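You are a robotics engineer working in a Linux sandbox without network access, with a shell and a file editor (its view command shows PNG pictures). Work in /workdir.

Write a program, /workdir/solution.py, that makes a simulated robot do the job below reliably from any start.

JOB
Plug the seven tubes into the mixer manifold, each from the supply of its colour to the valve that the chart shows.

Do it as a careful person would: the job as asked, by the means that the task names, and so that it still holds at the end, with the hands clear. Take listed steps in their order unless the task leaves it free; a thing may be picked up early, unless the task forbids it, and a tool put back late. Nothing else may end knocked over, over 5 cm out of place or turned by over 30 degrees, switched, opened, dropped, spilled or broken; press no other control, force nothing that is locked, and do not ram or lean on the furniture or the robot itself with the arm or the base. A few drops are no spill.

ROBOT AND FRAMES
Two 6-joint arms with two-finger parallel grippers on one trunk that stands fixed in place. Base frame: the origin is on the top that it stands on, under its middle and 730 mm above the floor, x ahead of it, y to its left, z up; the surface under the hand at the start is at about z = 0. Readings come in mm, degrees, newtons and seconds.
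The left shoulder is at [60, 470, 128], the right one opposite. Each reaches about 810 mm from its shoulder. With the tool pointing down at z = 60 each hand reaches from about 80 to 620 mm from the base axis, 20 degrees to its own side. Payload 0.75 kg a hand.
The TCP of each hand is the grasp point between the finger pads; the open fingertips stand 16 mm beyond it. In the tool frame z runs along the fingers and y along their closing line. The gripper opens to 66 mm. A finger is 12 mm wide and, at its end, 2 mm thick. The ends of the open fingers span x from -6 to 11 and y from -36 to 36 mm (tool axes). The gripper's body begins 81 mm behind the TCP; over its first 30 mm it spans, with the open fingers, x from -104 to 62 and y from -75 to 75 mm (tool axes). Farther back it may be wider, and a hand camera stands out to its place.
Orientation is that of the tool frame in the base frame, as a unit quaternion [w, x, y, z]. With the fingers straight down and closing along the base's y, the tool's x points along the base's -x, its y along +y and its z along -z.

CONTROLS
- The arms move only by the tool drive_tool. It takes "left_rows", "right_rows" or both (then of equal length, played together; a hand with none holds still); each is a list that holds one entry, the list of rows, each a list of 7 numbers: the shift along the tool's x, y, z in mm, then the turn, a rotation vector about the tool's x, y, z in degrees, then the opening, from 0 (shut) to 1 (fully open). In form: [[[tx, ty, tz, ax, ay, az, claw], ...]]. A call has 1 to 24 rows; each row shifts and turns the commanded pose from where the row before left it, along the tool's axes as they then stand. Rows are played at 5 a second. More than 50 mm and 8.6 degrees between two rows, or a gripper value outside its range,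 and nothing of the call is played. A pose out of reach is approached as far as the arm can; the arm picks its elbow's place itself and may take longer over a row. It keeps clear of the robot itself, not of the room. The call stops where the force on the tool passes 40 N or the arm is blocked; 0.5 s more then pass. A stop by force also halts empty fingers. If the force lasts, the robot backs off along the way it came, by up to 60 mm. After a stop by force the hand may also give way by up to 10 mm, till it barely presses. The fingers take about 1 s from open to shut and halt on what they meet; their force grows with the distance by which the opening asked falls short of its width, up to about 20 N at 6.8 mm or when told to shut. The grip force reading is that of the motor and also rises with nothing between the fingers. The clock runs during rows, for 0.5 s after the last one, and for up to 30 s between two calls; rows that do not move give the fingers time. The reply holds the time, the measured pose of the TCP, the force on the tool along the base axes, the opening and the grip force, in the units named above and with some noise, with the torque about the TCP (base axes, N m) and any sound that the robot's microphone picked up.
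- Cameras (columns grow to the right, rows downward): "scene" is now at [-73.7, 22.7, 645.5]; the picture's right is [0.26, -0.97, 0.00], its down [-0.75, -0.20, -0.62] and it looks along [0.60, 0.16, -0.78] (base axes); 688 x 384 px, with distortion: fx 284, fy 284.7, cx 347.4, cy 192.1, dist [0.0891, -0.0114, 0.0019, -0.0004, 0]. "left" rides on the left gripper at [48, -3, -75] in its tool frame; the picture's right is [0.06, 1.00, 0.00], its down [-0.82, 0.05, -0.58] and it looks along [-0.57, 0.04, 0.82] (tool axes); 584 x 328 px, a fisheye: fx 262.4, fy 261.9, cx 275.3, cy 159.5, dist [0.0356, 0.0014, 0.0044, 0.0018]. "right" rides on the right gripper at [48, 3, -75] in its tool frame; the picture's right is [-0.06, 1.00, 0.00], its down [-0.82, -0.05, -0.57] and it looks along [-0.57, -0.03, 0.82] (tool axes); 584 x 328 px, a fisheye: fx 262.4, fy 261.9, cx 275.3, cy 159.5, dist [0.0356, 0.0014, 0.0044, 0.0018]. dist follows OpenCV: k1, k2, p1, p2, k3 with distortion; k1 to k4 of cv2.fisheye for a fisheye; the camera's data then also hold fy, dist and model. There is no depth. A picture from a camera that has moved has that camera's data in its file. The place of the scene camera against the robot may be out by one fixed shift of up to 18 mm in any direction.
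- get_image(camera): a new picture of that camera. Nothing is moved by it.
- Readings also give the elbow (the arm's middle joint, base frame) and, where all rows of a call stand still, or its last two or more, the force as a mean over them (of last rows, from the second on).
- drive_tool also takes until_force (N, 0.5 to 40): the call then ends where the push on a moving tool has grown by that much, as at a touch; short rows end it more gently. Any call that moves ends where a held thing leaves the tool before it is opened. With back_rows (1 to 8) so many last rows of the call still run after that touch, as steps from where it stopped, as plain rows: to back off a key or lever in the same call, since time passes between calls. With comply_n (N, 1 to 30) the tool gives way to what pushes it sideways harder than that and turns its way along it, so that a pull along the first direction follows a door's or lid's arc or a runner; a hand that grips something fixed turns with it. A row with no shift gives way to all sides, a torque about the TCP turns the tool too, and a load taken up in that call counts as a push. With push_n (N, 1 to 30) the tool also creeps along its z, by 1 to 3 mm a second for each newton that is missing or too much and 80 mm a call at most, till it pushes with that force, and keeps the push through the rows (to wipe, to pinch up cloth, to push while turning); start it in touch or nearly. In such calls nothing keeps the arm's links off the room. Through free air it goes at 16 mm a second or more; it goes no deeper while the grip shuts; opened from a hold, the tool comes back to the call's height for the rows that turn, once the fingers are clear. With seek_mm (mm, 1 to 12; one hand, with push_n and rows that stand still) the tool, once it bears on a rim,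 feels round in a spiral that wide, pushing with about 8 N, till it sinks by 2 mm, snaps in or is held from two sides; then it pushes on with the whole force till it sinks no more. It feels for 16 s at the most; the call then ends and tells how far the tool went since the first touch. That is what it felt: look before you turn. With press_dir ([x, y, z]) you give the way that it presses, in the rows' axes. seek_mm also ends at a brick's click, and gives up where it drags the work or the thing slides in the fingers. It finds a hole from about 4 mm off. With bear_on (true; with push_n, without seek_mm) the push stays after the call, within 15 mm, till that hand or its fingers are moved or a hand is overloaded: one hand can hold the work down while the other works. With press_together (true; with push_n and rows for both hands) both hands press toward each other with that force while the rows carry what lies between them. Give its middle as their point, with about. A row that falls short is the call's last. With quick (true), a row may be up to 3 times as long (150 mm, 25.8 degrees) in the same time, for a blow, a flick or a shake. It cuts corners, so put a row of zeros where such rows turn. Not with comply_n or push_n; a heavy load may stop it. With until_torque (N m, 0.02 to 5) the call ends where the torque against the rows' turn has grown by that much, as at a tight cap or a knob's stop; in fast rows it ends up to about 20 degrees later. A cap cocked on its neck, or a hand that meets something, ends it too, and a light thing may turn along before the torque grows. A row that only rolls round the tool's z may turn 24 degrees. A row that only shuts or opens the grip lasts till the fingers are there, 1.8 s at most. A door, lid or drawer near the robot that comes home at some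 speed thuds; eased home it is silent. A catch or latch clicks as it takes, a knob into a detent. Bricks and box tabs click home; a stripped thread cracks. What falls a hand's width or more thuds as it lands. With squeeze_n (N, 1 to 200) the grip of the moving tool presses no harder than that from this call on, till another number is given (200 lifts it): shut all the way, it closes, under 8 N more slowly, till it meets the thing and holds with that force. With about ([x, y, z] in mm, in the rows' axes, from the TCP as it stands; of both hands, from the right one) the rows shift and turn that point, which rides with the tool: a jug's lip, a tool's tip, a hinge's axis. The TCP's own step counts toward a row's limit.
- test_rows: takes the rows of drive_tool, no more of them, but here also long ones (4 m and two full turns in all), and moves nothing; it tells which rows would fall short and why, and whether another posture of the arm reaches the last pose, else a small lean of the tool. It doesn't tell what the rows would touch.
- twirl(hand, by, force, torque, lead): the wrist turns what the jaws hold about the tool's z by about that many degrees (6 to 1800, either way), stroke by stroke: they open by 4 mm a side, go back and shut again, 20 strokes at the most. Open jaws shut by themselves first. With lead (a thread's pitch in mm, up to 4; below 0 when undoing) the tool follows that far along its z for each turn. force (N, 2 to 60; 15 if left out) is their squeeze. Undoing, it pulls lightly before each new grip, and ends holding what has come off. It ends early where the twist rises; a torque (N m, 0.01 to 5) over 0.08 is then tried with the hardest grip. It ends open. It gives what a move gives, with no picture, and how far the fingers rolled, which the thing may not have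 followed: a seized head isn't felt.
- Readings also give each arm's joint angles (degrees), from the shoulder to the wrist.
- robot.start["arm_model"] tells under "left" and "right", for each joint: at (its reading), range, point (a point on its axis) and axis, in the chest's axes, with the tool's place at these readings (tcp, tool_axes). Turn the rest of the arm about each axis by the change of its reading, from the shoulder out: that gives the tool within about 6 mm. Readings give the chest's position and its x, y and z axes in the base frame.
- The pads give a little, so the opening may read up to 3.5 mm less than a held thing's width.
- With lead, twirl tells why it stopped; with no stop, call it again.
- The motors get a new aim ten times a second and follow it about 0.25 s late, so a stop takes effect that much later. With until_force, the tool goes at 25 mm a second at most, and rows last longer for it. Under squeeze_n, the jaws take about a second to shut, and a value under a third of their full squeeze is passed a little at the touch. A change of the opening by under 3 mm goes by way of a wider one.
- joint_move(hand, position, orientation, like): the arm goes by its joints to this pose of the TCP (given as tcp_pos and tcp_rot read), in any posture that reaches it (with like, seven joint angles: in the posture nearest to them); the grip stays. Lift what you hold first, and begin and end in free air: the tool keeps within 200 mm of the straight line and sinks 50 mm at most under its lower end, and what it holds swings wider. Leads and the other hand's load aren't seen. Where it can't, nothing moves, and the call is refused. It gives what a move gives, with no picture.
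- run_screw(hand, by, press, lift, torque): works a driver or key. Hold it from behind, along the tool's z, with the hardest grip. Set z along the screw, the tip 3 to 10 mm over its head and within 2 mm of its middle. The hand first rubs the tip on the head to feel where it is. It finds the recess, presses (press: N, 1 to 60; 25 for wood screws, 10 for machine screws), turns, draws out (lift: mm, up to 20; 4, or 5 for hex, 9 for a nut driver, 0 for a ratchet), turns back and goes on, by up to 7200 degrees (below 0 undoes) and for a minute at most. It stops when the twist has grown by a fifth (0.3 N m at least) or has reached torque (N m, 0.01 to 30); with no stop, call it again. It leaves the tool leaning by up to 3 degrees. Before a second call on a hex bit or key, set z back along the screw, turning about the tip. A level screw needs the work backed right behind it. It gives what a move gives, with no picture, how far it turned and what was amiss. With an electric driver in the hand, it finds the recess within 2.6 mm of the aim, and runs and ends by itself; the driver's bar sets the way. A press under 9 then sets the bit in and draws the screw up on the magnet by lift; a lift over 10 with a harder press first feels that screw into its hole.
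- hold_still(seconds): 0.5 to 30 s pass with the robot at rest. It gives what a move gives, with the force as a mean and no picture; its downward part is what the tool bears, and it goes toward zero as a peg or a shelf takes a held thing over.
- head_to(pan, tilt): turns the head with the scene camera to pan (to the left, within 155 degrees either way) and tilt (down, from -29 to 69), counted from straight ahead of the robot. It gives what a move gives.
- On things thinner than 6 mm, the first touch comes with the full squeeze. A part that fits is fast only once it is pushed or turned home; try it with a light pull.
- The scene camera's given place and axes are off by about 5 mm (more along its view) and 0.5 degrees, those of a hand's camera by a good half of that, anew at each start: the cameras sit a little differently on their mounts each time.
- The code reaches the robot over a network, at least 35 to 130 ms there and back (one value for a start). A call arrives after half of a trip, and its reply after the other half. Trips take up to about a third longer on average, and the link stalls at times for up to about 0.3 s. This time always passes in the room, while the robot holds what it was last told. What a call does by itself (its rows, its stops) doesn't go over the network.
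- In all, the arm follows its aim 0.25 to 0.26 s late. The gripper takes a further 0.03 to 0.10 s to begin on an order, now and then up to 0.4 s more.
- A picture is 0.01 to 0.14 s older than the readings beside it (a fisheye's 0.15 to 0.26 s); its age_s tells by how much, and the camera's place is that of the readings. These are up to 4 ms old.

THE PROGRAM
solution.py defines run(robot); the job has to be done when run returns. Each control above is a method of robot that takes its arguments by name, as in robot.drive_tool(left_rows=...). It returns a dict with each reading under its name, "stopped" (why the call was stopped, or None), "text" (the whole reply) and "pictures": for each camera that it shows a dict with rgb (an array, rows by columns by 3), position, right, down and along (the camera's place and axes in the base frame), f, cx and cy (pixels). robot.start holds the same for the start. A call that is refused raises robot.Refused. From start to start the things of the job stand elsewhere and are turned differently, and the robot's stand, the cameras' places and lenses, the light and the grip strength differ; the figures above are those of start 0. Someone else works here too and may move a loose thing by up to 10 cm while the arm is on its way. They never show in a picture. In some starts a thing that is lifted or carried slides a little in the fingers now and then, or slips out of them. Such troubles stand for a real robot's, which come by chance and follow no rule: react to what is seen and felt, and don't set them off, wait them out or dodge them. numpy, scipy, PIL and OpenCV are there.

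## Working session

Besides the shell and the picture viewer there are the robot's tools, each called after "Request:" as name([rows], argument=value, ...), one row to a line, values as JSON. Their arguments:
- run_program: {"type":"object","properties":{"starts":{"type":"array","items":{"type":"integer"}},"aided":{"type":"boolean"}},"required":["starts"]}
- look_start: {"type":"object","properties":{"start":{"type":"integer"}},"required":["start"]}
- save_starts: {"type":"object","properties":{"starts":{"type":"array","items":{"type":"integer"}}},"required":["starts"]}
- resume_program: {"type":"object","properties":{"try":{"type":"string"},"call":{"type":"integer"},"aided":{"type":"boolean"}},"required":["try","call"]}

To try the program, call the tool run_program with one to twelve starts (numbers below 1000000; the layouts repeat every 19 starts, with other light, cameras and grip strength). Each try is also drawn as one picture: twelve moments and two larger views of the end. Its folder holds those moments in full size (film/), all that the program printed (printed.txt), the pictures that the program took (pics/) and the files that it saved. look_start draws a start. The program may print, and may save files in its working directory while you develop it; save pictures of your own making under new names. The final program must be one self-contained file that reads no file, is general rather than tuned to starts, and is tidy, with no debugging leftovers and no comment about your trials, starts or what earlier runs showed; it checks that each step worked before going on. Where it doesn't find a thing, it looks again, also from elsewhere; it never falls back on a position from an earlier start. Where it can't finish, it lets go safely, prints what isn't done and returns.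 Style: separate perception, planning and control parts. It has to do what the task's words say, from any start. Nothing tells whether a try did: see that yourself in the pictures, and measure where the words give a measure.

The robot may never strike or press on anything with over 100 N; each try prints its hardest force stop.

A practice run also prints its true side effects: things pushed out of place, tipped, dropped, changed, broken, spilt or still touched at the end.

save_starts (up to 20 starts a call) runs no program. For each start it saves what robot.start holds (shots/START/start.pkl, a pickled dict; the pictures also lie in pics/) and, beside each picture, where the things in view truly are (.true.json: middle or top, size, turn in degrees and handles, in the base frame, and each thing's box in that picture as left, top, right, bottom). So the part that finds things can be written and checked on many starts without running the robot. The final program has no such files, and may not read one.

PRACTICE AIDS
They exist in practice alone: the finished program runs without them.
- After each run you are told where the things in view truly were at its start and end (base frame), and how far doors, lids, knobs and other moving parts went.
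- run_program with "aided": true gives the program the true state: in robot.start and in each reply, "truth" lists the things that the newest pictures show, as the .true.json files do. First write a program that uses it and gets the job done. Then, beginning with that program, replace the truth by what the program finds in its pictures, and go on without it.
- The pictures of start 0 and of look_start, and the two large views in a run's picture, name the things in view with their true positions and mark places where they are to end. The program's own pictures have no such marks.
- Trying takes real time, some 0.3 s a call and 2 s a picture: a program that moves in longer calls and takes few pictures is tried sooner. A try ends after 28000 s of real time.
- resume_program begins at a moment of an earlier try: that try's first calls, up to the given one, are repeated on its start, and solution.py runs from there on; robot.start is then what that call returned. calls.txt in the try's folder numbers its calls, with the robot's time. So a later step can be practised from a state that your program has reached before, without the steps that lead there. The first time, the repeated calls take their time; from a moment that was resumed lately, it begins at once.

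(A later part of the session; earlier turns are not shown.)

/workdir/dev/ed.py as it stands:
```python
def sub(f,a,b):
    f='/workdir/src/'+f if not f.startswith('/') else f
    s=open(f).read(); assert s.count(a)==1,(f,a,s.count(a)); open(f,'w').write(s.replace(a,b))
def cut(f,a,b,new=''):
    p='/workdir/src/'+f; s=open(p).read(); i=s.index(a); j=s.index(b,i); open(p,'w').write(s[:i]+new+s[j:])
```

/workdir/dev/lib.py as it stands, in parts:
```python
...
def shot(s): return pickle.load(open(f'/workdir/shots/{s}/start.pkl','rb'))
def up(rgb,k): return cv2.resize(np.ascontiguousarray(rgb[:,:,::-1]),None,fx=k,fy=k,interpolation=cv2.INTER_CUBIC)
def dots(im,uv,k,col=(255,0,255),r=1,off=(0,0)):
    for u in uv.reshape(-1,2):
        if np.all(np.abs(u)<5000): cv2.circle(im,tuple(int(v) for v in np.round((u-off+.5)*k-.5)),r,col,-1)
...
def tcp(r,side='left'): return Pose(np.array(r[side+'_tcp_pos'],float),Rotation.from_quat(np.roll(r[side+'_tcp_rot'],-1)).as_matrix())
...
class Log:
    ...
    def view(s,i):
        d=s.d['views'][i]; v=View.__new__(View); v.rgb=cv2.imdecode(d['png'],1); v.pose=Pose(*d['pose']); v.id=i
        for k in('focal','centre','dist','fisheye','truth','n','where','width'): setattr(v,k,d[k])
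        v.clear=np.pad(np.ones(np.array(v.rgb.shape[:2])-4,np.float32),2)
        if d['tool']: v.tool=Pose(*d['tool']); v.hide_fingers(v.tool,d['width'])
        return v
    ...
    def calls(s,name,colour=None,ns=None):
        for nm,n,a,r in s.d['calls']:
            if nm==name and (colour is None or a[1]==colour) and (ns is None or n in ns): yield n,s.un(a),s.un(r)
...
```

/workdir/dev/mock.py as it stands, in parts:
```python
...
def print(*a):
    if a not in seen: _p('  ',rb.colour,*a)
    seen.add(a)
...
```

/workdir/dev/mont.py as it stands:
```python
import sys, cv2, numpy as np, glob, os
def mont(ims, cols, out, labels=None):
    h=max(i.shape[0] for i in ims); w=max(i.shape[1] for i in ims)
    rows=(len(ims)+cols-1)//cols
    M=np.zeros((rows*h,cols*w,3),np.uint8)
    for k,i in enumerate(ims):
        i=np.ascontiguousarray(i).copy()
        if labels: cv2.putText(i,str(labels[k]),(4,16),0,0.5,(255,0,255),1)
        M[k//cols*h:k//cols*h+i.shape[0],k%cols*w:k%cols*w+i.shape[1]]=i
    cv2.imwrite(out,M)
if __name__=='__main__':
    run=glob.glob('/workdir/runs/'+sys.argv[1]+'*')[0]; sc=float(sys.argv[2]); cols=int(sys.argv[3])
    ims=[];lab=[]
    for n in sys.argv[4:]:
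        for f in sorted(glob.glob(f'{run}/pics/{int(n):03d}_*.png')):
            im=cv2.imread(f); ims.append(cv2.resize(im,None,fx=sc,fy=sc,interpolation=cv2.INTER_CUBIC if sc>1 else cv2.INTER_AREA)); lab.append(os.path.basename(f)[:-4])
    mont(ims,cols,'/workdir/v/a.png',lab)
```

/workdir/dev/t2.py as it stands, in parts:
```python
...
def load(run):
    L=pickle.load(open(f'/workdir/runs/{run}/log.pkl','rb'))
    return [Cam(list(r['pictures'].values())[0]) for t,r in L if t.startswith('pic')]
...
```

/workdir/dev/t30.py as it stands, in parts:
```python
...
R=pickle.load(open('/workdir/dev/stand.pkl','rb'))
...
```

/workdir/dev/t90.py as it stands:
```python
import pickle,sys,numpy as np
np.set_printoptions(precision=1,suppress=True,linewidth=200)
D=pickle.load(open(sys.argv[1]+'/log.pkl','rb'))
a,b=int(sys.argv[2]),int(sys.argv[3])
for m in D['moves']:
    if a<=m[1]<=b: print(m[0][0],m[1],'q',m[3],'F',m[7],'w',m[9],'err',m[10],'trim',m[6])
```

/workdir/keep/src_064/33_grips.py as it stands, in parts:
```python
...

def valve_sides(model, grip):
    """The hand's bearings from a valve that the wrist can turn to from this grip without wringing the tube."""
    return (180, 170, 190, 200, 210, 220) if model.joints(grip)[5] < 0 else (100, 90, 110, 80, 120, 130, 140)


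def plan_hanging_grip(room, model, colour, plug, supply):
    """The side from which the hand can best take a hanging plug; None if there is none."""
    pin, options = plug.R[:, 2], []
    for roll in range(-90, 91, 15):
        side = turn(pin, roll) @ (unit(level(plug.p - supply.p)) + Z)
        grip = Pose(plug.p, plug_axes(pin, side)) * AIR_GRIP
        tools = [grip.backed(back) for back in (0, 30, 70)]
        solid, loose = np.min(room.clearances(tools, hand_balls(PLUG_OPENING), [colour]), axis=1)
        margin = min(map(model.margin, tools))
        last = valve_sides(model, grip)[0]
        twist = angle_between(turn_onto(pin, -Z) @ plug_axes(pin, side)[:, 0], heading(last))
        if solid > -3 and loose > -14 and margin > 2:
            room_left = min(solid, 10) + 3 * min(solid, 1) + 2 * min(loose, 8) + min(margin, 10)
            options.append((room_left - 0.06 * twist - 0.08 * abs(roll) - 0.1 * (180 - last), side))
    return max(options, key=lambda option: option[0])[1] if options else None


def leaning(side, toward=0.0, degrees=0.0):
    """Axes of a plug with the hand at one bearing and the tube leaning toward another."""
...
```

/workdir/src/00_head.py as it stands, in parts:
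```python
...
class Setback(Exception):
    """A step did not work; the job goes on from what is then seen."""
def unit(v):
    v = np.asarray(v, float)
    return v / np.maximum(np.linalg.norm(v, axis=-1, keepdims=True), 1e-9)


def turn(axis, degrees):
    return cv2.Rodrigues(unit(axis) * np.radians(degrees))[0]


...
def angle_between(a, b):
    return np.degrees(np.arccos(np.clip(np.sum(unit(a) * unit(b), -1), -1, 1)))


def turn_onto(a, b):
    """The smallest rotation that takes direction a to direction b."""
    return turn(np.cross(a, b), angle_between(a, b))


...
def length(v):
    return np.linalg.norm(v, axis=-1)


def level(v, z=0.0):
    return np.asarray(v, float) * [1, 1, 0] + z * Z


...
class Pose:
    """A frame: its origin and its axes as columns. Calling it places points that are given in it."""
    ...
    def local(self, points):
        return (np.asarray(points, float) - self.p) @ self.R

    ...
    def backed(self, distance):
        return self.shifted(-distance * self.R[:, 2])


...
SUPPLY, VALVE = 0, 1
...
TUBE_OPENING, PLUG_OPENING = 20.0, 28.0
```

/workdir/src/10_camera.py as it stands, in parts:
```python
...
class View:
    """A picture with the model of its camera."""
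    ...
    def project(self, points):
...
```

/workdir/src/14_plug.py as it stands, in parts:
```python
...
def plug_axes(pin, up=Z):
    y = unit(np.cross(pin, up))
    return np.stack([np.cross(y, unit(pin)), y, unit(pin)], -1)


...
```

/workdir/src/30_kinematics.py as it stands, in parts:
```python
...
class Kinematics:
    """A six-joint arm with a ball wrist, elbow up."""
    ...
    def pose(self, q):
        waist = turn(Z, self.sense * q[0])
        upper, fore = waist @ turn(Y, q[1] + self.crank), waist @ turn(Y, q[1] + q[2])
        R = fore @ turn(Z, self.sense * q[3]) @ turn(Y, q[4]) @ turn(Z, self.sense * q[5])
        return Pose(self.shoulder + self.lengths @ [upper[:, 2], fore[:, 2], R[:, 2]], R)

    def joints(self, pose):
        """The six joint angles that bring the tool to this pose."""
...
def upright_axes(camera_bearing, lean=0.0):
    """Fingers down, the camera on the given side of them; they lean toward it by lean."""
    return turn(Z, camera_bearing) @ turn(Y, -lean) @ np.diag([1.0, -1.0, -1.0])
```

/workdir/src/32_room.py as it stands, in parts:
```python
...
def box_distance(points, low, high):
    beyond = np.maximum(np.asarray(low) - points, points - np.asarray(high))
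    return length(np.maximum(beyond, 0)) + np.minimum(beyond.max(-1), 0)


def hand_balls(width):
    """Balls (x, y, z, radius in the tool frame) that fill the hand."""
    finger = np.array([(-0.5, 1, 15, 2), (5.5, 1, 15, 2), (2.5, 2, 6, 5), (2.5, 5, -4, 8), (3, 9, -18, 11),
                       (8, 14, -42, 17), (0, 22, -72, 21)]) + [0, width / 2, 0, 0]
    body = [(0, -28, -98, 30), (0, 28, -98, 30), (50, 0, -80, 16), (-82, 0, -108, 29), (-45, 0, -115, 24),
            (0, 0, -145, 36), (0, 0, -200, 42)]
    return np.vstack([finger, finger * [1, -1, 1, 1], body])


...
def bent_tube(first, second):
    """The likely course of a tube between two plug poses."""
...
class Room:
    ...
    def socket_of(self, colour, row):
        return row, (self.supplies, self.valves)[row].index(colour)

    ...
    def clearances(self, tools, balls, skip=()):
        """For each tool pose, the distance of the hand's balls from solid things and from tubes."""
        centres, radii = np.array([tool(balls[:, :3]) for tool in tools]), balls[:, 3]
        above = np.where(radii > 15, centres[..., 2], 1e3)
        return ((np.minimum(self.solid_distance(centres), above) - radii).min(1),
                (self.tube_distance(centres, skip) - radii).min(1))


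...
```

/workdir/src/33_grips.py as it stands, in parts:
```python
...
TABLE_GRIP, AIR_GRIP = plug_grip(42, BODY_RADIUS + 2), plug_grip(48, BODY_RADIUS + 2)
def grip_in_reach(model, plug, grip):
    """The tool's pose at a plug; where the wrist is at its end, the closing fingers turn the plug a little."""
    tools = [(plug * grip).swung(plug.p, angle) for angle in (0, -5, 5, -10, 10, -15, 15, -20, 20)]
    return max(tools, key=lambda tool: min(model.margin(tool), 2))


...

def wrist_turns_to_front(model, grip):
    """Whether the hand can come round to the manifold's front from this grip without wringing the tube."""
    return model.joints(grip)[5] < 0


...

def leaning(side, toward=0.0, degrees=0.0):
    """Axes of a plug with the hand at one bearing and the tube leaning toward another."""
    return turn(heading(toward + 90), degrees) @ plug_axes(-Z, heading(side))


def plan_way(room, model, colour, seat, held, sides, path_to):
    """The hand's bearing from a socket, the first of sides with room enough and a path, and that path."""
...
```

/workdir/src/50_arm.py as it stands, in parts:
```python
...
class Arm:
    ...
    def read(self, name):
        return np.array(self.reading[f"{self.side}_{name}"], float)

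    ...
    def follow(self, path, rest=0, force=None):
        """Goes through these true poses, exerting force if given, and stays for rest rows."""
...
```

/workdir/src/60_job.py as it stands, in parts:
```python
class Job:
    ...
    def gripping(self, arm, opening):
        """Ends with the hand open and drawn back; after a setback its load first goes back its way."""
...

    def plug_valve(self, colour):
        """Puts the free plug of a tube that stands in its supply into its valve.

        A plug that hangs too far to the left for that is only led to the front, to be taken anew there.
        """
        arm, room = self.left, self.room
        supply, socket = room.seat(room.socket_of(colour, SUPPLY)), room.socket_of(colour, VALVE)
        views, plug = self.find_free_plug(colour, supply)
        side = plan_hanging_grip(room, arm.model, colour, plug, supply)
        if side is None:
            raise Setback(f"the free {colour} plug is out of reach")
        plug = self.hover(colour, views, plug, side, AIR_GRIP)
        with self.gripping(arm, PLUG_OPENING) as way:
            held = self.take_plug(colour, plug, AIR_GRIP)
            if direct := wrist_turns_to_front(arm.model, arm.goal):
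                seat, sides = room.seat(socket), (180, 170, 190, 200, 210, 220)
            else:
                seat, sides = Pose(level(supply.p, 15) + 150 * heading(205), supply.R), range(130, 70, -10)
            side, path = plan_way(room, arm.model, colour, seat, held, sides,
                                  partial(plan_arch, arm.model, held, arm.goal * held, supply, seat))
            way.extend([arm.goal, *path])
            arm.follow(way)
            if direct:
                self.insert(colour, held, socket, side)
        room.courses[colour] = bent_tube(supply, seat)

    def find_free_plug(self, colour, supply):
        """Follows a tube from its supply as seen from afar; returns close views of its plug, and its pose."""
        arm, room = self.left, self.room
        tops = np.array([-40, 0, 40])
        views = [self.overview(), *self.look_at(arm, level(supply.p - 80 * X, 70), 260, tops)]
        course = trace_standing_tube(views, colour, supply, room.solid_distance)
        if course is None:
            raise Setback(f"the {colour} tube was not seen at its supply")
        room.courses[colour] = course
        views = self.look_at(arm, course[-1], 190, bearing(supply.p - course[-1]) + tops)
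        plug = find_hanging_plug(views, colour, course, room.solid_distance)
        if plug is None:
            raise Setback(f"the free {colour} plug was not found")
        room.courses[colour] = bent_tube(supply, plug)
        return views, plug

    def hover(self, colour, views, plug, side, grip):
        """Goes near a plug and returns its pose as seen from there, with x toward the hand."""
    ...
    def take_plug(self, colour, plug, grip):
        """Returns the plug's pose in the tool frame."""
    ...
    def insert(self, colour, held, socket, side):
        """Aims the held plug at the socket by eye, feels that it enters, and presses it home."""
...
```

```bash
cd /workdir && cat src/30_kinematics.py && python3 dev/t90.py runs/065_start28 742 756 && cat > dev/t102.py <<'E'
exec(open('dev/lib.py').read())
np.set_printoptions(precision=0,suppress=True)
K=Kinematics(shot(0),'left'); B=hand_balls(28)
def stand(p): return box_distance(np.abs(p), (0, 365, -50), (165, 575, 80))
out=[]
for d in sorted(glob.glob('runs/0[456]*')):
    if not os.path.exists(d+'/log.pkl'): continue
    try: D=pickle.load(open(d+'/log.pkl','rb'))
    except Exception: continue
    last=-100
    for m in D['moves']:
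        if m[0]!='left': continue
        T=K.pose(m[3]); c=T(B[:,:3]); s=stand(c)-B[:,3]; i=s.argmin()
        if s[i]<12: print(d[5:],m[1],'ball',B[i],'at',c[i],'gap %.0f'%s[i],'F',m[7],'q',m[3])
E
python3 dev/t102.py | awk 'NR%2==0' | head -60
```

```text
# ======================================================================================
# Planning
# ======================================================================================

# ---- The arms ----

class Kinematics:
    """A six-joint arm with a ball wrist, elbow up."""

    def __init__(self, start, side):
        model = start["arm_model"][side]
        point, at = np.array(model["point"], float), model["at"]
        self.shoulder = point[1] + np.round(start["chest position"])
        self.sense = np.sign(model["axis"][0][2])
        self.lengths = np.linalg.norm(np.diff([point[1], point[3], point[5], model["tcp"]], axis=0), axis=1)
        upper = turn(Z, -self.sense * at[0]) @ (point[3] - point[1])
        self.crank = np.degrees(np.arctan2(upper[0], upper[2])) - at[1]
        self.limits = np.delete(model["range"], 2, axis=0)

    def pose(self, q):
        waist = turn(Z, self.sense * q[0])
        upper, fore = waist @ turn(Y, q[1] + self.crank), waist @ turn(Y, q[1] + q[2])
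        R = fore @ turn(Z, self.sense * q[3]) @ turn(Y, q[4]) @ turn(Z, self.sense * q[5])
        return Pose(self.shoulder + self.lengths @ [upper[:, 2], fore[:, 2], R[:, 2]], R)

    def joints(self, pose):
        """The six joint angles that bring the tool to this pose."""
        a, b, c = self.lengths
        wrist = pose.p - c * pose.R[:, 2] - self.shoulder
        d = np.clip(np.linalg.norm(wrist), 50, a + b - 0.01)
        slope = angle_between(wrist, Z)
        upper = slope - np.degrees(np.arccos((a * a + d * d - b * b) / (2 * a * d)))
        fore = slope + np.degrees(np.arccos((b * b + d * d - a * a) / (2 * b * d)))
        W = (turn(Z, bearing(wrist)) @ turn(Y, fore)).T @ pose.R
        return np.array([self.sense * bearing(wrist), upper - self.crank, fore - upper + self.crank,
                         self.sense * bearing(W[:, 2]), angle_between(W[:, 2], Z),
                         self.sense * bearing(W[2] * [-1, 1, 1])])

    def torques(self, q, force):
        """The joint torques (N m) with which the tool exerts this force."""
        levers = [self.pose(q + 0.01 * joint).p for joint in np.eye(6)] - self.pose(q).p
        return levers @ force / np.radians(0.01) / 1000

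    def margin(self, pose):
        """Degrees left to a joint limit, a stretched or folded arm, a straight wrist or the wall."""
        q = self.joints(pose)
        elbow = self.shoulder + self.lengths[0] * np.sin(np.radians(q[1])) * heading(self.sense * q[0])
        elbow_gap = SIDE_WALL - elbow[1] - max(60, 88 * np.cos(np.radians(q[0])))
        wrist = pose.p - self.lengths[2] * pose.R[:, 2]
        return min((q - self.limits[:, 0]).min(), (self.limits[:, 1] - q).min(), q[2] - self.crank - 15, 162 - q[2],
                   q[4] - 10, elbow_gap / 5, (length(level(wrist - self.shoulder)) - 60) / 3)


def grip_axes(pin, side, slant):
    """Tool axes for a plug whose pin points along pin, with the hand slanted toward side."""
    pin = unit(pin)
    side = unit(side - np.dot(side, pin) * pin)
    c, s = np.cos(np.radians(slant)), np.sin(np.radians(slant))
    z, x = c * pin - s * side, -s * pin - c * side
    return np.column_stack([x, np.cross(z, x), z])


def upright_axes(camera_bearing, lean=0.0):
    """Fingers down, the camera on the given side of them; they lean toward it by lean."""
    return turn(Z, camera_bearing) @ turn(Y, -lean) @ np.diag([1.0, -1.0, -1.0])
l 743 q [ -5.5   5.7 108.1  27.   89.9  62.3] F [-3.9 -0.2 -1. ] w 65.5 err [ 3.  -0.2  1.9] trim [0. 0. 0.]
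l 746 q [ 63.5   6.3 137.6 -50.   77.6 -82. ] F [1.1 0.1 1.4] w 37.6 err [3.  3.2 1.7] trim [0. 0. 0.]
l 747 q [ 58.6   8.  140.1 -54.8  72.7 -80.3] F [-0.8 -0.7  0.7] w 37.6 err [2.8 2.2 1.6] trim [0. 0. 0.]
l 749 q [ 55.    8.8 142.7 -59.9  67.3 -74.7] F [-15.3  -0.9  25.3] w 26.4 err [-1.8 -6.6  3.7] trim [-2.3 -1.8 -1.3]
l 753 q [ 55.1   8.5 143.3 -60.5  67.1 -74.1] F [-1.   0.2  4.2] w 27.8 err [-0.7  0.1 -0.6] trim [0. 0. 0.]
l 754 q [ 64.3   4.7 139.9 -51.1  75.2 -77.8] F [ 0.4 -0.4 -3.6] w 28.3 err [-1.5  0.6 -1. ] trim [0. 0. 0.]
l 756 q [ -4.  -23.2  93.5   3.4 109.6  -4.9] F [-0.5 -0.3 -2.3] w 28.3 err [-2.4 -1.4  0.3] trim [0. 0. 0.]
054_start5 754 ball [  8. -28. -42.  17.] at [183. 354.  98.] gap 10 F [-1.  0.  1.] q [ 77.   2. 143. -33.  77. -87.]
054_start5 784 ball [  8. -28. -42.  17.] at [178. 342.  92.] gap 12 F [ 1. -1.  2.] q [ 78.   1. 142. -35.  73. -72.]
056_start5 840 ball [  2. -19.  -4.   8.] at [168. 359.  72.] gap -1 F [ 0. -1.  2.] q [ 72.  -2. 138. -20.  78. -91.]
064_start18 673 ball [ -82.    0. -108.   29.] at [152. 337. 103.] gap 7 F [0. 0. 2.] q [ 53.  -1. 142. -40.  71. -96.]
064_start24 649 ball [-0. 15. 15.  2.] at [150. 365.  76.] gap -2 F [ 0. -0.  2.] q [ 15. -34. 151.  20.  71. 136.]
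064_start24 652 ball [  3.  23. -18.  11.] at [150. 354.  73.] gap -0 F [-0.  0.  2.] q [ 19. -27. 156.  23.  60. 136.]
064_start24 708 ball [  3.  23. -18.  11.] at [148. 356.  83.] gap -2 F [ 2. -1.  0.] q [ 18. -30. 155.  22.  63. 136.]
064_start24 710 ball [ -0. -15.  15.   2.] at [173. 387.  85.] gap 7 F [ 0. -1. -2.] q [ 12. -36. 149.  19.  76. 136.]
064_start28 665 ball [ -82.    0. -108.   29.] at [170. 333.  81.] gap 3 F [0. 0. 1.] q [ 52.   7. 139. -44.  73. -91.]
065_start24 452 ball [ -82.    0. -108.   29.] at [204. 383.  75.] gap 10 F [-3. 11. 29.] q [ 26.   6. 142.  51.  71.  88.]
065_start24 672 ball [  3.  23. -18.  11.] at [171. 363.  74.] gap -4 F [-0. -0.  2.] q [ 12. -10. 146.  25.  69. 102.]
065_start24 781 ball [-0. 15. 15.  2.] at [161. 374.  80.] gap -2 F [-1.  0.  2.] q [ 11. -32. 149.  19.  72. 130.]
065_start24 784 ball [  3.  23. -18.  11.] at [154. 361.  74.] gap -7 F [0. 0. 1.] q [ 16. -27. 155.  23.  61. 131.]
065_start24 807 ball [ -82.    0. -108.   29.] at [119. 327.  57.] gap 9 F [-2. -1.  8.] q [ 67.   6. 146. -41.  79. -66.]
065_start28 749 ball [ -82.    0. -108.   29.] at [185. 337.  52.] gap 6 F [-15.  -1.  25.] q [ 55.   9. 143. -60.  67. -75.]
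065_start28 799 ball [ -82.    0. -108.   29.] at [170. 324.  68.] gap 12 F [0. 1. 3.] q [ 58.   5. 142. -53.  70. -78.]
065_start28 805 ball [ -82.    0. -108.   29.] at [185. 341.  52.] gap 2 F [-1.  1.  6.] q [ 54.   8. 144. -61.  66. -75.]
065_start28 833 ball [ -82.    0. -108.   29.] at [188. 344.  50.] gap 2 F [-2.  1.  4.] q [ 53.   8. 144. -62.  65. -73.]
065_start28 857 ball [ -82.    0. -108.   29.] at [185. 342.  55.] gap 2 F [-12.   5.  19.] q [ 54.   8. 143. -60.  66. -77.]
065_start28 883 ball [ -82.    0. -108.   29.] at [169. 325.  66.] gap 11 F [-0. -1.  2.] q [ 59.   6. 142. -54.  71. -78.]
065_start28 889 ball [ -82.    0. -108.   29.] at [184. 344.  50.] gap -1 F [-1. -0.  5.] q [ 55.   8. 144. -62.  66. -74.]
065_start28 915 ball [ -82.    0. -108.   29.] at [176. 393.  99.] gap -7 F [-0. -0.  2.] q [  46.   -9.  150.  -56.   48. -111.]
065_start28 1022 ball [ -82.    0. -108.   29.] at [194. 348.  59.] gap 5 F [ 0. -1.  2.] q [ 48.   9. 141. -54.  70. -78.]
065_start28 1068 ball [ -82.    0. -108.   29.] at [178. 331.  45.] gap 8 F [-13.   2.  20.] q [ 56.   9. 143. -58.  67. -69.]
065_start28 1115 ball [ -82.    0. -108.   29.] at [179. 327.  52.] gap 11 F [-18.   3.  31.] q [ 56.  10. 141. -56.  68. -75.]
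065_start28 1143 ball [ -82.    0. -108.   29.] at [179. 329.  49.] gap 9 F [-17.   6.  27.] q [ 56.   9. 142. -57.  68. -73.]
065_start28 1171 ball [ -82.    0. -108.   29.] at [178. 327.  50.] gap 11 F [-19.   3.  29.] q [ 57.  10. 142. -56.  68. -74.]
065_start28 1199 ball [ -82.    0. -108.   29.] at [179. 332.  46.] gap 7 F [-16.   3.  26.] q [ 57.  10. 143. -58.  68. -71.]
065_start28 1228 ball [ -82.    0. -108.   29.] at [177. 332.  44.] gap 6 F [-13.   3.  21.] q [ 57.  10. 143. -59.  68. -70.]
065_start28 1268 ball [ -82.    0. -108.   29.] at [177. 331.  47.] gap 8 F [-12.   2.  20.] q [ 57.  10. 143. -58.  69. -72.]
065_start28 1300 ball [ -82.    0. -108.   29.] at [177. 332.  46.] gap 6 F [-15.   4.  25.] q [ 57.  10. 143. -58.  69. -71.]
065_start28 1409 ball [ -82.    0. -108.   29.] at [135. 328.  68.] gap 8 F [ 0. -2. -1.] q [ 71. -13. 158. -65.  63. -41.]
065_start28 1480 ball [ -82.    0. -108.   29.] at [203. 539.  88.] gap 10 F [ 2.  2. -1.] q [-34. -20. 157.  67.  58.  53.]
```

View /workdir/runs/065_start28/film/04_1919s.png

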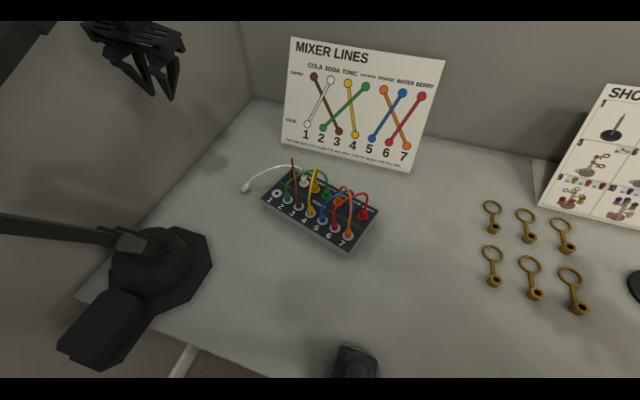

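```bash
cd /workdir && cat > dev/t103.py <<'E'
exec(open('dev/lib.py').read())
np.set_printoptions(precision=0,suppress=True)
K=Kinematics(shot(0),'left'); B=hand_balls(28)
for name,ns in (('065_start28',(749,857,1115,1143,1171,1300)),('065_start24',(452,453,473,474,475))):
  L=Log(name)
  room=next(L.calls('plan_hanging_grip'))[1][0]
  print('manifold',room.manifold.p)
  for m in L.d['moves']:
    if m[1] in ns and m[0]=='left' and length(m[7])>12:
        T=K.pose(m[3]); F,tau=m[7],m[8]*1000
        r=np.cross(F,tau)/(F@F); u=unit(F)
        print(m[1],'tcp',T.p,'F',F,'tau',tau,'axes',T.R[:,0]*10,T.R[:,1]*10,T.R[:,2]*10,'tau.F %.0f'%(tau@u))
        for t in (-120,-80,-40,0,40): print('     base',T.p+r+t*u,'tool',T.local(T.p+r+t*u))
        c=T(B[:,:3]); print('  body',*c[-7:])
E
python3 dev/t103.py
```

```text
manifold [333. 190.  31.]
749 tcp [307. 395.  40.] F [-15.  -1.  25.] tau [-1880.   810.  -940.] axes [ 8. -1.  6.] [ 3. -8. -6.] [ 5.  6. -6.] tau.F 144
     base [347. 328. -79.] tool [-29. 132.  44.]
     base [326. 326. -44.] tool [-25. 107.  13.]
     base [306. 325. -10.] tool [-21.  81. -17.]
     base [285. 324.  24.] tool [-17.  56. -48.]
     base [264. 323.  58.] tool [-14.  31. -79.]
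  body [247. 353. 111.] [264. 311.  79.] [305. 337. 114.] [185. 337.  52.] [211. 327.  78.] [231. 302. 121.] [202. 267. 152.]
857 tcp [307. 399.  39.] F [-12.   5.  19.] tau [-1840.   690. -1140.] axes [ 8. -2.  6.] [ 3. -8. -6.] [ 5.  6. -6.] tau.F 204
     base [336. 281. -57.] tool [-13. 154.  -5.]
     base [315. 290. -24.] tool [-13. 122. -29.]
     base [294. 299.   8.] tool [-14.  90. -53.]
     base [272. 308.  41.] tool [-14.  58. -77.]
     base [251. 317.  74.] tool [ -14.   26. -101.]
  body [250. 357. 112.] [265. 315.  79.] [307. 340. 113.] [185. 342.  55.] [212. 332.  80.] [233. 306. 122.] [205. 271. 154.]
1115 tcp [298. 391.  37.] F [-18.   3.  31.] tau [-3250.   910. -1960.] axes [ 8. -1.  6.] [ 3. -7. -6.] [ 5.  7. -6.] tau.F -6
     base [331. 277. -72.] tool [-25. 159.   4.]
     base [312. 280. -38.] tool [-21. 130. -24.]
     base [292. 283.  -3.] tool [-18. 101. -51.]
     base [272. 286.  31.] tool [-14.  73. -78.]
     base [252. 289.  66.] tool [ -11.   44. -106.]
  body [241. 347. 109.] [259. 305.  77.] [300. 333. 111.] [179. 327.  52.] [206. 319.  77.] [228. 295. 120.] [201. 259. 152.]
1143 tcp [298. 392.  36.] F [-17.   6.  27.] tau [-2820.   790. -1940.] axes [ 8. -1.  6.] [ 3. -8. -6.] [ 5.  7. -6.] tau.F 55
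     base [332. 267. -61.] tool [-19. 160. -10.]
     base [310. 274. -28.] tool [-17. 129. -35.]
     base [289. 281.   5.] tool [-15.  98. -60.]
     base [267. 288.  38.] tool [-14.  67. -84.]
     base [246. 295.  71.] tool [ -12.   35. -109.]
  body [240. 349. 108.] [259. 307.  76.] [298. 336. 111.] [179. 329.  49.] [205. 321.  75.] [226. 298. 119.] [199. 262. 150.]
1171 tcp [297. 389.  36.] F [-19.   3.  29.] tau [-3030.   810. -1880.] axes [ 8. -1.  6.] [ 3. -7. -6.] [ 5.  7. -6.] tau.F 170
     base [339. 276. -69.] tool [-16. 159.   6.]
     base [317. 279. -36.] tool [-15. 130. -21.]
     base [295. 283.  -3.] tool [-14. 101. -49.]
     base [273. 286.  30.] tool [-13.  73. -76.]
     base [251. 290.  64.] tool [ -11.   44. -104.]
  body [240. 346. 108.] [258. 304.  76.] [298. 332. 111.] [178. 327.  50.] [204. 318.  76.] [226. 294. 119.] [199. 258. 150.]
1300 tcp [298. 394.  36.] F [-15.   4.  25.] tau [-2610.   690. -1720.] axes [ 8. -1.  6.] [ 3. -7. -6.] [ 5.  7. -5.] tau.F -25
     base [331. 272. -66.] tool [-21. 161.  -8.]
     base [311. 277. -32.] tool [-17. 131. -33.]
     base [290. 282.   2.] tool [-14. 100. -59.]
     base [270. 288.  36.] tool [-10.  70. -85.]
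     base [249. 293.  70.] tool [  -7.   39. -110.]
  body [238. 350. 106.] [257. 309.  73.] [296. 336. 110.] [177. 332.  46.] [203. 324.  72.] [223. 299. 115.] [195. 262. 145.]
manifold [277. 176.  29.]
452 tcp [160. 258.  47.] F [-3. 11. 29.] tau [ 1750. -2770.  1100.] axes [ 3. -9.  4.] [-7.  1.  7.] [-6. -5. -6.] tau.F -123
     base [265. 271. -76.] tool [ -35. -159.    2.]
     base [262. 285. -39.] tool [ -32. -129.  -25.]
     base [258. 299.  -2.] tool [ -29. -100.  -52.]
     base [254. 313.  35.] tool [-26. -71. -79.]
     base [251. 327.  73.] tool [ -22.  -42. -107.]
  body [242. 305.  87.] [200. 311. 124.] [224. 256. 117.] [204. 383.  75.] [219. 355.  96.] [250. 332. 134.] [284. 360. 166.]
474 tcp [240. 322.  60.] F [-11.  -4.  29.] tau [-150.  320.   20.] axes [ 9. -4.  2.] [-2. -8. -6.] [ 4.  5. -8.] tau.F 28
     base [274. 335. -55.] tool [  1.  54. 108.]
     base [260. 329. -18.] tool [-2. 39. 71.]
     base [245. 324.  19.] tool [-5. 23. 34.]
     base [231. 318.  56.] tool [-8.  8. -3.]
     base [216. 312.  93.] tool [-10.  -8. -39.]
  body [206. 294. 152.] [194. 252. 117.] [252. 261. 131.] [123. 302. 126.] [153. 283. 138.] [181. 249. 170.] [158. 221. 212.]
475 tcp [243. 326.  57.] F [-3. -3. 15.] tau [ 60.  60. 110.] axes [ 9. -4.  2.] [-2. -8. -6.] [ 4.  5. -8.] tau.F 79
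     base [264. 356. -57.] tool [-17.  43. 111.]
     base [255. 348. -19.] tool [-14.  28.  74.]
     base [246. 339.  19.] tool [-10.  12.  37.]
     base [238. 331.  57.] tool [-7. -3.  1.]
     base [229. 323.  95.] tool [ -3. -18. -36.]
  body [208. 297. 149.] [197. 255. 114.] [254. 265. 128.] [126. 305. 122.] [156. 286. 135.] [183. 252. 167.] [161. 225. 209.]
```

```bash
cd /workdir && grep -n "MANIFOLD_HALF\b.*=" src/00_head.py; cat > dev/t104.py <<'E'
exec(open('dev/lib.py').read())
np.set_printoptions(precision=0,suppress=True)
K=Kinematics(shot(0),'left')
L=Log('065_start28')
ims=[]
for i,d in enumerate(L.d['views']):
    if d['tool'] is None and d['n']>700 and len(ims)<1:
        v=L.view(i); m=[m for m in L.d['moves'] if m[0]=='left' and m[1]<=d['n']][-1]
        T=Pose(np.array([280.,480,330]),upright_axes(180)); print(m[9],d['n'])
        c=np.round(v.project(T([0,0,-60]))).astype(int); k=7; h=60
        raw=cv2.getRectSubPix(v.rgb,(2*h+1,2*h+1),tuple(map(float,c)))
        raw=(255*(raw/255.)**0.45).astype(np.uint8)
        im=up(raw,k); ims.append(im.copy())
        for x in (-30,-14,0,14):
            for y in (-75,75):
                dots(im,v.project(T(np.array([[x,y,z] for z in (-81,-96,-111)]))),k,(0,0,255) if x==0 else (0,255,0),3,c-h)
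        ims.append(im)
cv2.imwrite('v/a.png',np.hstack(ims))
for name,p in (('065_start28',[272,286,31]),('065_start28',[268,322,50]),('065_start24',[254,313,31])):
    room=[a[0] for n,a,r in Log(name).calls('plan_hanging_grip') if n<750][-1]; print(room.manifold.local(np.array(p)))
E
python3 dev/t104.py
```

```text
123:MANIFOLD_HALF = np.array([74.0, 139.0])
28.6 712
[-84.  76.   0.]
[-97. 110.  19.]
[-36. 133.  -0.]
```

View /workdir/v/a.png

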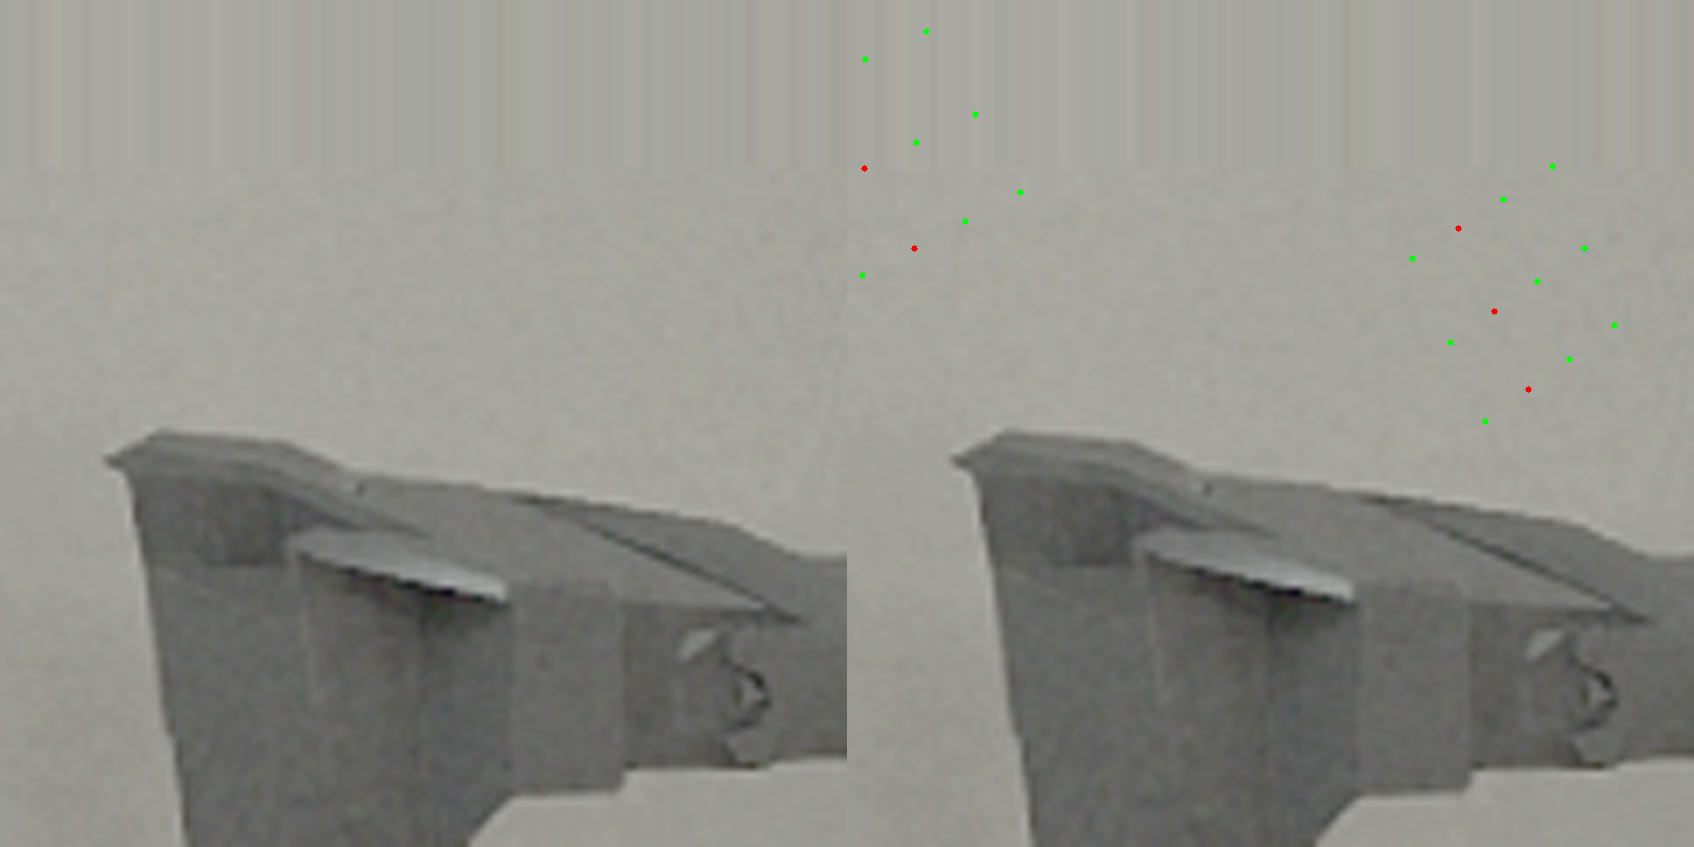

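```bash
cd /workdir && cat > dev/t105.py <<'E'
exec(open('dev/lib.py').read())
np.set_printoptions(precision=0,suppress=True)
K=Kinematics(shot(0),'left')
for name,ns in (('065_start28',(749,753,857,1115,1143,1300)),('065_start24',(452,))):
  L=Log(name)
  for m in L.d['moves']:
    if m[1] in ns and m[0]=='left':
        room=[a[0] for n,a,r in L.calls('plan_hanging_grip') if n<m[1]][-1]
        d=[d for d in L.d['views'] if d['tool'] and d['n']<m[1]][-1]; m0=[k for k in L.d['moves'] if k[0]=='left' and k[1]<=d['n']][-1]
        off=K.joints(Pose(*d['tool']))-m0[3]; T=K.pose(m[3]+off); F,tau=m[7],m[8]*1000
        r=np.cross(F,tau)/(F@F); u=unit(F)
        t=(room.manifold.p[2]-(T.p+r)[2])/u[2]; p=T.p+r+t*u
        print(m[1],'F tool',F@T.R,'line at top: manifold',room.manifold.local(p),'tool',T.local(p))
        if name.endswith('28'):
            for y in (60,80,100,120,139): print('      edge',y,T.local(room.manifold([-74,y,0])))
        else:
            for x in (-74,-50,-30,-10): print('      edge',x,T.local(room.manifold([x,139,0])))
im=cv2.imread('runs/065_start28/film/04_1919s.png')[15:115,70:200]
im=(255*(im/255.)**0.5).astype(np.uint8); a=cv2.resize(im,None,fx=7,fy=7,interpolation=cv2.INTER_CUBIC)
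S=shot(0); v=View(S['pictures']['scene']); T=tcp(S); c=np.round(v.project(T([0,0,-60]))).astype(int); h=50;k=7
im=up((255*(cv2.getRectSubPix(v.rgb,(2*h+1,2*h+1),tuple(map(float,c)))/255.)**0.5).astype(np.uint8),k)
for x in (-14,14):
    for y in (-75,75): dots(im,v.project(T(np.array([[x,y,z] for z in (-81,-111)]))),k,(0,0,255),3,c-h)
cv2.imwrite('v/a.png',np.hstack([a,im[:700]]))
E
python3 dev/t105.py
```

```text
749 F tool [  4. -18. -23.] line at top: manifold [-73. 109.   0.] tool [-15.  56. -49.]
      edge 60 [-18.  88. -86.]
      edge 80 [-17.  75. -71.]
      edge 100 [-16.  62. -56.]
      edge 120 [-15.  48. -41.]
      edge 139 [-14.  36. -27.]
753 F tool [ 2. -3. -3.] line at top: manifold [-68. 107.   0.] tool [-10.  61. -48.]
      edge 60 [-17.  89. -86.]
      edge 80 [-16.  76. -71.]
      edge 100 [-15.  63. -56.]
      edge 120 [-14.  50. -41.]
      edge 139 [-14.  37. -27.]
857 F tool [  1. -18. -14.] line at top: manifold [-69.  89.   0.] tool [-11.  74. -65.]
      edge 60 [-16.  92. -88.]
      edge 80 [-15.  78. -73.]
      edge 100 [-14.  65. -59.]
      edge 120 [-13.  52. -44.]
      edge 139 [-13.  39. -30.]
1115 F tool [  5. -26. -25.] line at top: manifold [-74.  72.   0.] tool [-11.  77. -74.]
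      edge 60 [-13.  85. -83.]
      edge 80 [-11.  72. -68.]
      edge 100 [ -9.  59. -53.]
      edge 120 [ -7.  46. -38.]
      edge 139 [ -5.  34. -24.]
1143 F tool [  3. -25. -21.] line at top: manifold [-74.  72.   0.] tool [-11.  78. -75.]
      edge 60 [-13.  86. -85.]
      edge 80 [-11.  73. -70.]
      edge 100 [ -9.  60. -54.]
      edge 120 [ -7.  47. -39.]
      edge 139 [ -5.  35. -25.]
1300 F tool [  4. -22. -19.] line at top: manifold [-73.  72.   0.] tool [ -7.  79. -77.]
      edge 60 [ -9.  86. -87.]
      edge 80 [ -8.  74. -71.]
      edge 100 [ -6.  61. -56.]
      edge 120 [ -5.  48. -41.]
      edge 139 [ -3.  36. -26.]
452 F tool [  2.  22. -23.] line at top: manifold [-22. 128.  -0.] tool [-20. -78. -74.]
      edge -74 [-50. -39. -54.]
      edge -50 [-40. -57. -67.]
      edge -30 [-32. -72. -77.]
      edge -10 [-24. -87. -87.]
```

View /workdir/v/a.png

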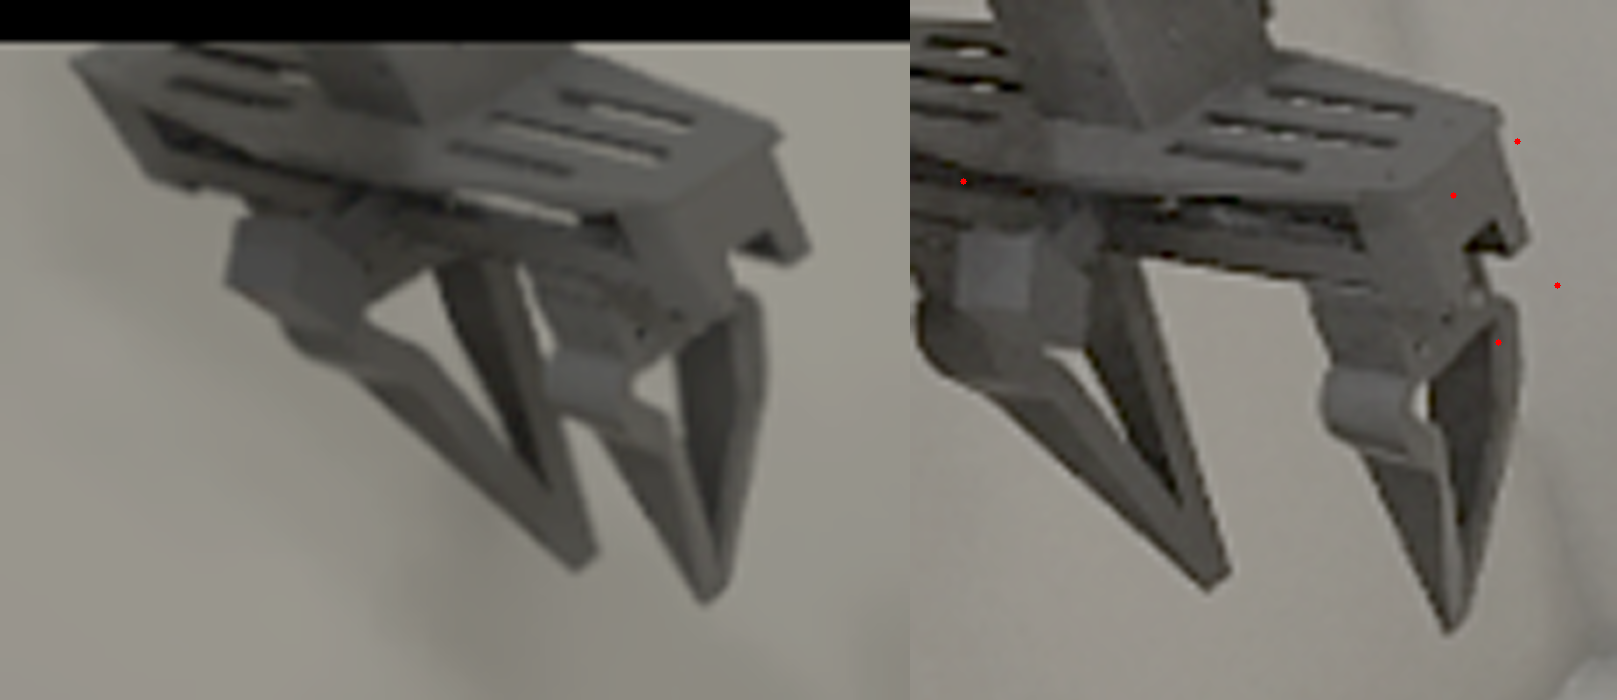

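```bash
cd /workdir && cp -r src keep/src_065 && cat dev/ed.py && cat dev/t99.py && python3 - <<'E'
exec(open('dev/ed.py').read())
sub('32_room.py','''    finger = np.array([(-0.5, 1, 15, 2), (5.5, 1, 15, 2), (2.5, 2, 6, 5), (2.5, 5, -4, 8), (3, 9, -18, 11),
                       (8, 14, -42, 17), (0, 22, -72, 21)]) + [0, width / 2, 0, 0]
    body = [(0, -28, -98, 30), (0, 28, -98, 30), (50, 0, -80, 16), (-82, 0, -108, 29), (-45, 0, -115, 24),
            (0, 0, -145, 36), (0, 0, -200, 42)]
    return np.vstack([finger, finger * [1, -1, 1, 1], body])
''','''    finger = np.array([(-0.5, 1, 15, 2), (5.5, 1, 15, 2), (2.5, 2, 6, 5), (2.5, 5, -4, 8), (3, 9, -18, 11),
                       (8, 14, -42, 17), (0, 22, -72, 21)]) + [0, width / 2, 0, 0]
    half = np.vstack([finger, (0, 28, -98, 30), (-10, 60, -95, 21), (10, 60, -95, 21)])
    middle = [(50, 0, -80, 16), (-82, 0, -108, 29), (-45, 0, -115, 24), (0, 0, -145, 36), (0, 0, -200, 42)]
    return np.vstack([half, half * [1, -1, 1, 1], middle])
''')
cut('33_grips.py','def wrist_turns_to_front','def leaning','''def valve_sides(model, grip):
    """The hand's bearings from a valve that the wrist can turn to from this grip without wringing the tube."""
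    return (180, 170, 190, 200, 210, 220) if model.joints(grip)[5] < 0 else (100, 90, 110, 80, 120, 130, 140)


def plan_hanging_grips(room, model, colour, plug, supply):
    """The sides from which the hand can take a hanging plug, the best first."""
    pin, options = plug.R[:, 2], []
    for roll in range(-90, 91, 15):
        axes = plug_axes(pin, turn(pin, roll) @ (unit(level(plug.p - supply.p)) + Z))
        grip = grip_in_reach(model, Pose(plug.p, axes), AIR_GRIP)
        tools = [grip.backed(back) for back in (0, 30, 70)]
        solid, loose = np.min(room.clearances(tools, hand_balls(PLUG_OPENING), [colour]), axis=1)
        margin = min(map(model.margin, tools))
        twist = angle_between(turn_onto(pin, -Z) @ axes[:, 0], -X)
        if solid > -3 and loose > -14 and margin > 2:
            room_left = min(solid, 10) + 3 * min(solid, 1) + 2 * min(loose, 8) + min(margin, 10)
            cost = 0.06 * twist + 0.08 * abs(roll) + angle_between(grip.R[:, 1], axes @ AIR_GRIP.R[:, 1])
            options.append((valve_sides(model, grip), room_left - cost, axes[:, 0]))
    return [side for *_, side in sorted(options, key=lambda option: option[:2], reverse=True)]


''')
cut('60_job.py','    def plug_valve','    def find_free_plug','''    def plug_valve(self, colour):
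        """Puts the free plug of a tube that stands in its supply into its valve."""
        arm, room = self.left, self.room
        supply, socket = room.seat(room.socket_of(colour, SUPPLY)), room.socket_of(colour, VALVE)
        views, plug = self.find_free_plug(colour, supply)
        sides = plan_hanging_grips(room, arm.model, colour, plug, supply)
        if not sides:
            raise Setback(f"the free {colour} plug is out of reach")
        plug = self.hover(colour, views, plug, sides[self.setbacks // 2 % len(sides)], AIR_GRIP)
        with self.gripping(arm, PLUG_OPENING) as way:
            held = self.take_plug(colour, plug, AIR_GRIP)
            seat = room.seat(socket)
            side, path = plan_way(room, arm.model, colour, seat, held, valve_sides(arm.model, arm.goal),
                                  partial(plan_arch, arm.model, held, arm.goal * held, supply, seat))
            way.extend([arm.goal, *path])
            arm.follow(way)
            self.insert(colour, held, socket, side)
        room.courses[colour] = bent_tube(supply, seat)

''')
E
diff keep/src_065/60_job.py src/60_job.py | head -50
```

```text
def sub(f,a,b):
    f='/workdir/src/'+f if not f.startswith('/') else f
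    s=open(f).read(); assert s.count(a)==1,(f,a,s.count(a)); open(f,'w').write(s.replace(a,b))
def cut(f,a,b,new=''):
    p='/workdir/src/'+f; s=open(p).read(); i=s.index(a); j=s.index(b,i); open(p,'w').write(s[:i]+new+s[j:])
exec(open('dev/lib.py').read())
from multiprocessing import Pool
np.set_printoptions(precision=0,suppress=True)
OLD={}
for f in sorted(glob.glob('/workdir/keep/src_057/*.py')): exec(compile(open(f).read(),f,'exec'),OLD)
S=shot(0);K=Kinematics(S,'left');KO=OLD['Kinematics'](S,'left'); RM=dict(rooms())
def one(d):
    L=Log(d[5:]); out=[]; M=[m for m in L.d['moves'] if m[0]=='left']; room=RM[int(d.split('start')[1])%19]; n=0
    for a,b in zip(M,M[1:]):
        A,B=K.pose(a[4]),K.pose(b[4])
        if K.margin(B)<0<=KO.margin(B): out.append(('pose',b[1],b[4],round(K.margin(B),1)))
        if b[6].any() or length(A.p-B.p)<60 or min(a[4][1],b[4][1])>-10: continue
        n+=1
        try: o=OLD['plan_route'](room,KO,A,B,hand_balls(b[9]),30)
        except Exception: continue
        try: p=plan_route(room,K,A,B,hand_balls(b[9]),30)
        except Setback: out.append(('NOWAY',b[1],a[4],b[4])); continue
        if len(p)!=len(o): out.append(('changed',b[1],len(o),len(p)))
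    for n_,a,r in L.calls('plan_hanging_grip'):
        o=OLD['plan_hanging_grip'](a[0],KO,*a[2:]); p=plan_hanging_grip(a[0],K,*a[2:])
        if o is None or p is None or not np.allclose(o,p):
            f=lambda s: None if s is None else K.joints(grip_in_reach(K,Pose(a[3].p,plug_axes(a[3].R[:,2],s)),AIR_GRIP))
            out.append(('grip',n_,a[2],f(o),f(p)))
    return d,n,out
with Pool(os.cpu_count()) as P:
    for d,n,out in P.map(one,[d for d in sorted(glob.glob('runs/054*')+glob.glob('runs/06[34]*')) if os.path.exists(d+'/log.pkl')]):
        print(d[5:],n)
        for o in out: print('    ',*o)
343,346c343
<         """Puts the free plug of a tube that stands in its supply into its valve.
< 
<         A plug that hangs too far to the left for that is only led to the front, to be taken anew there.
<         """
---
>         """Puts the free plug of a tube that stands in its supply into its valve."""
350,351c347,348
<         side = plan_hanging_grip(room, arm.model, colour, plug, supply)
<         if side is None:
---
>         sides = plan_hanging_grips(room, arm.model, colour, plug, supply)
>         if not sides:
353c350
<         plug = self.hover(colour, views, plug, side, AIR_GRIP)
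---
>         plug = self.hover(colour, views, plug, sides[self.setbacks // 2 % len(sides)], AIR_GRIP)
356,360c353,354
<             if direct := wrist_turns_to_front(arm.model, arm.goal):
<                 seat, sides = room.seat(socket), (180, 170, 190, 200, 210, 220)
<             else:
<                 seat, sides = Pose(level(supply.p, 15) + 150 * heading(205), supply.R), range(130, 70, -10)
<             side, path = plan_way(room, arm.model, colour, seat, held, sides,
---
>             seat = room.seat(socket)
>             side, path = plan_way(room, arm.model, colour, seat, held, valve_sides(arm.model, arm.goal),
364,365c358
<             if direct:
<                 self.insert(colour, held, socket, side)
---
>             self.insert(colour, held, socket, side)
```

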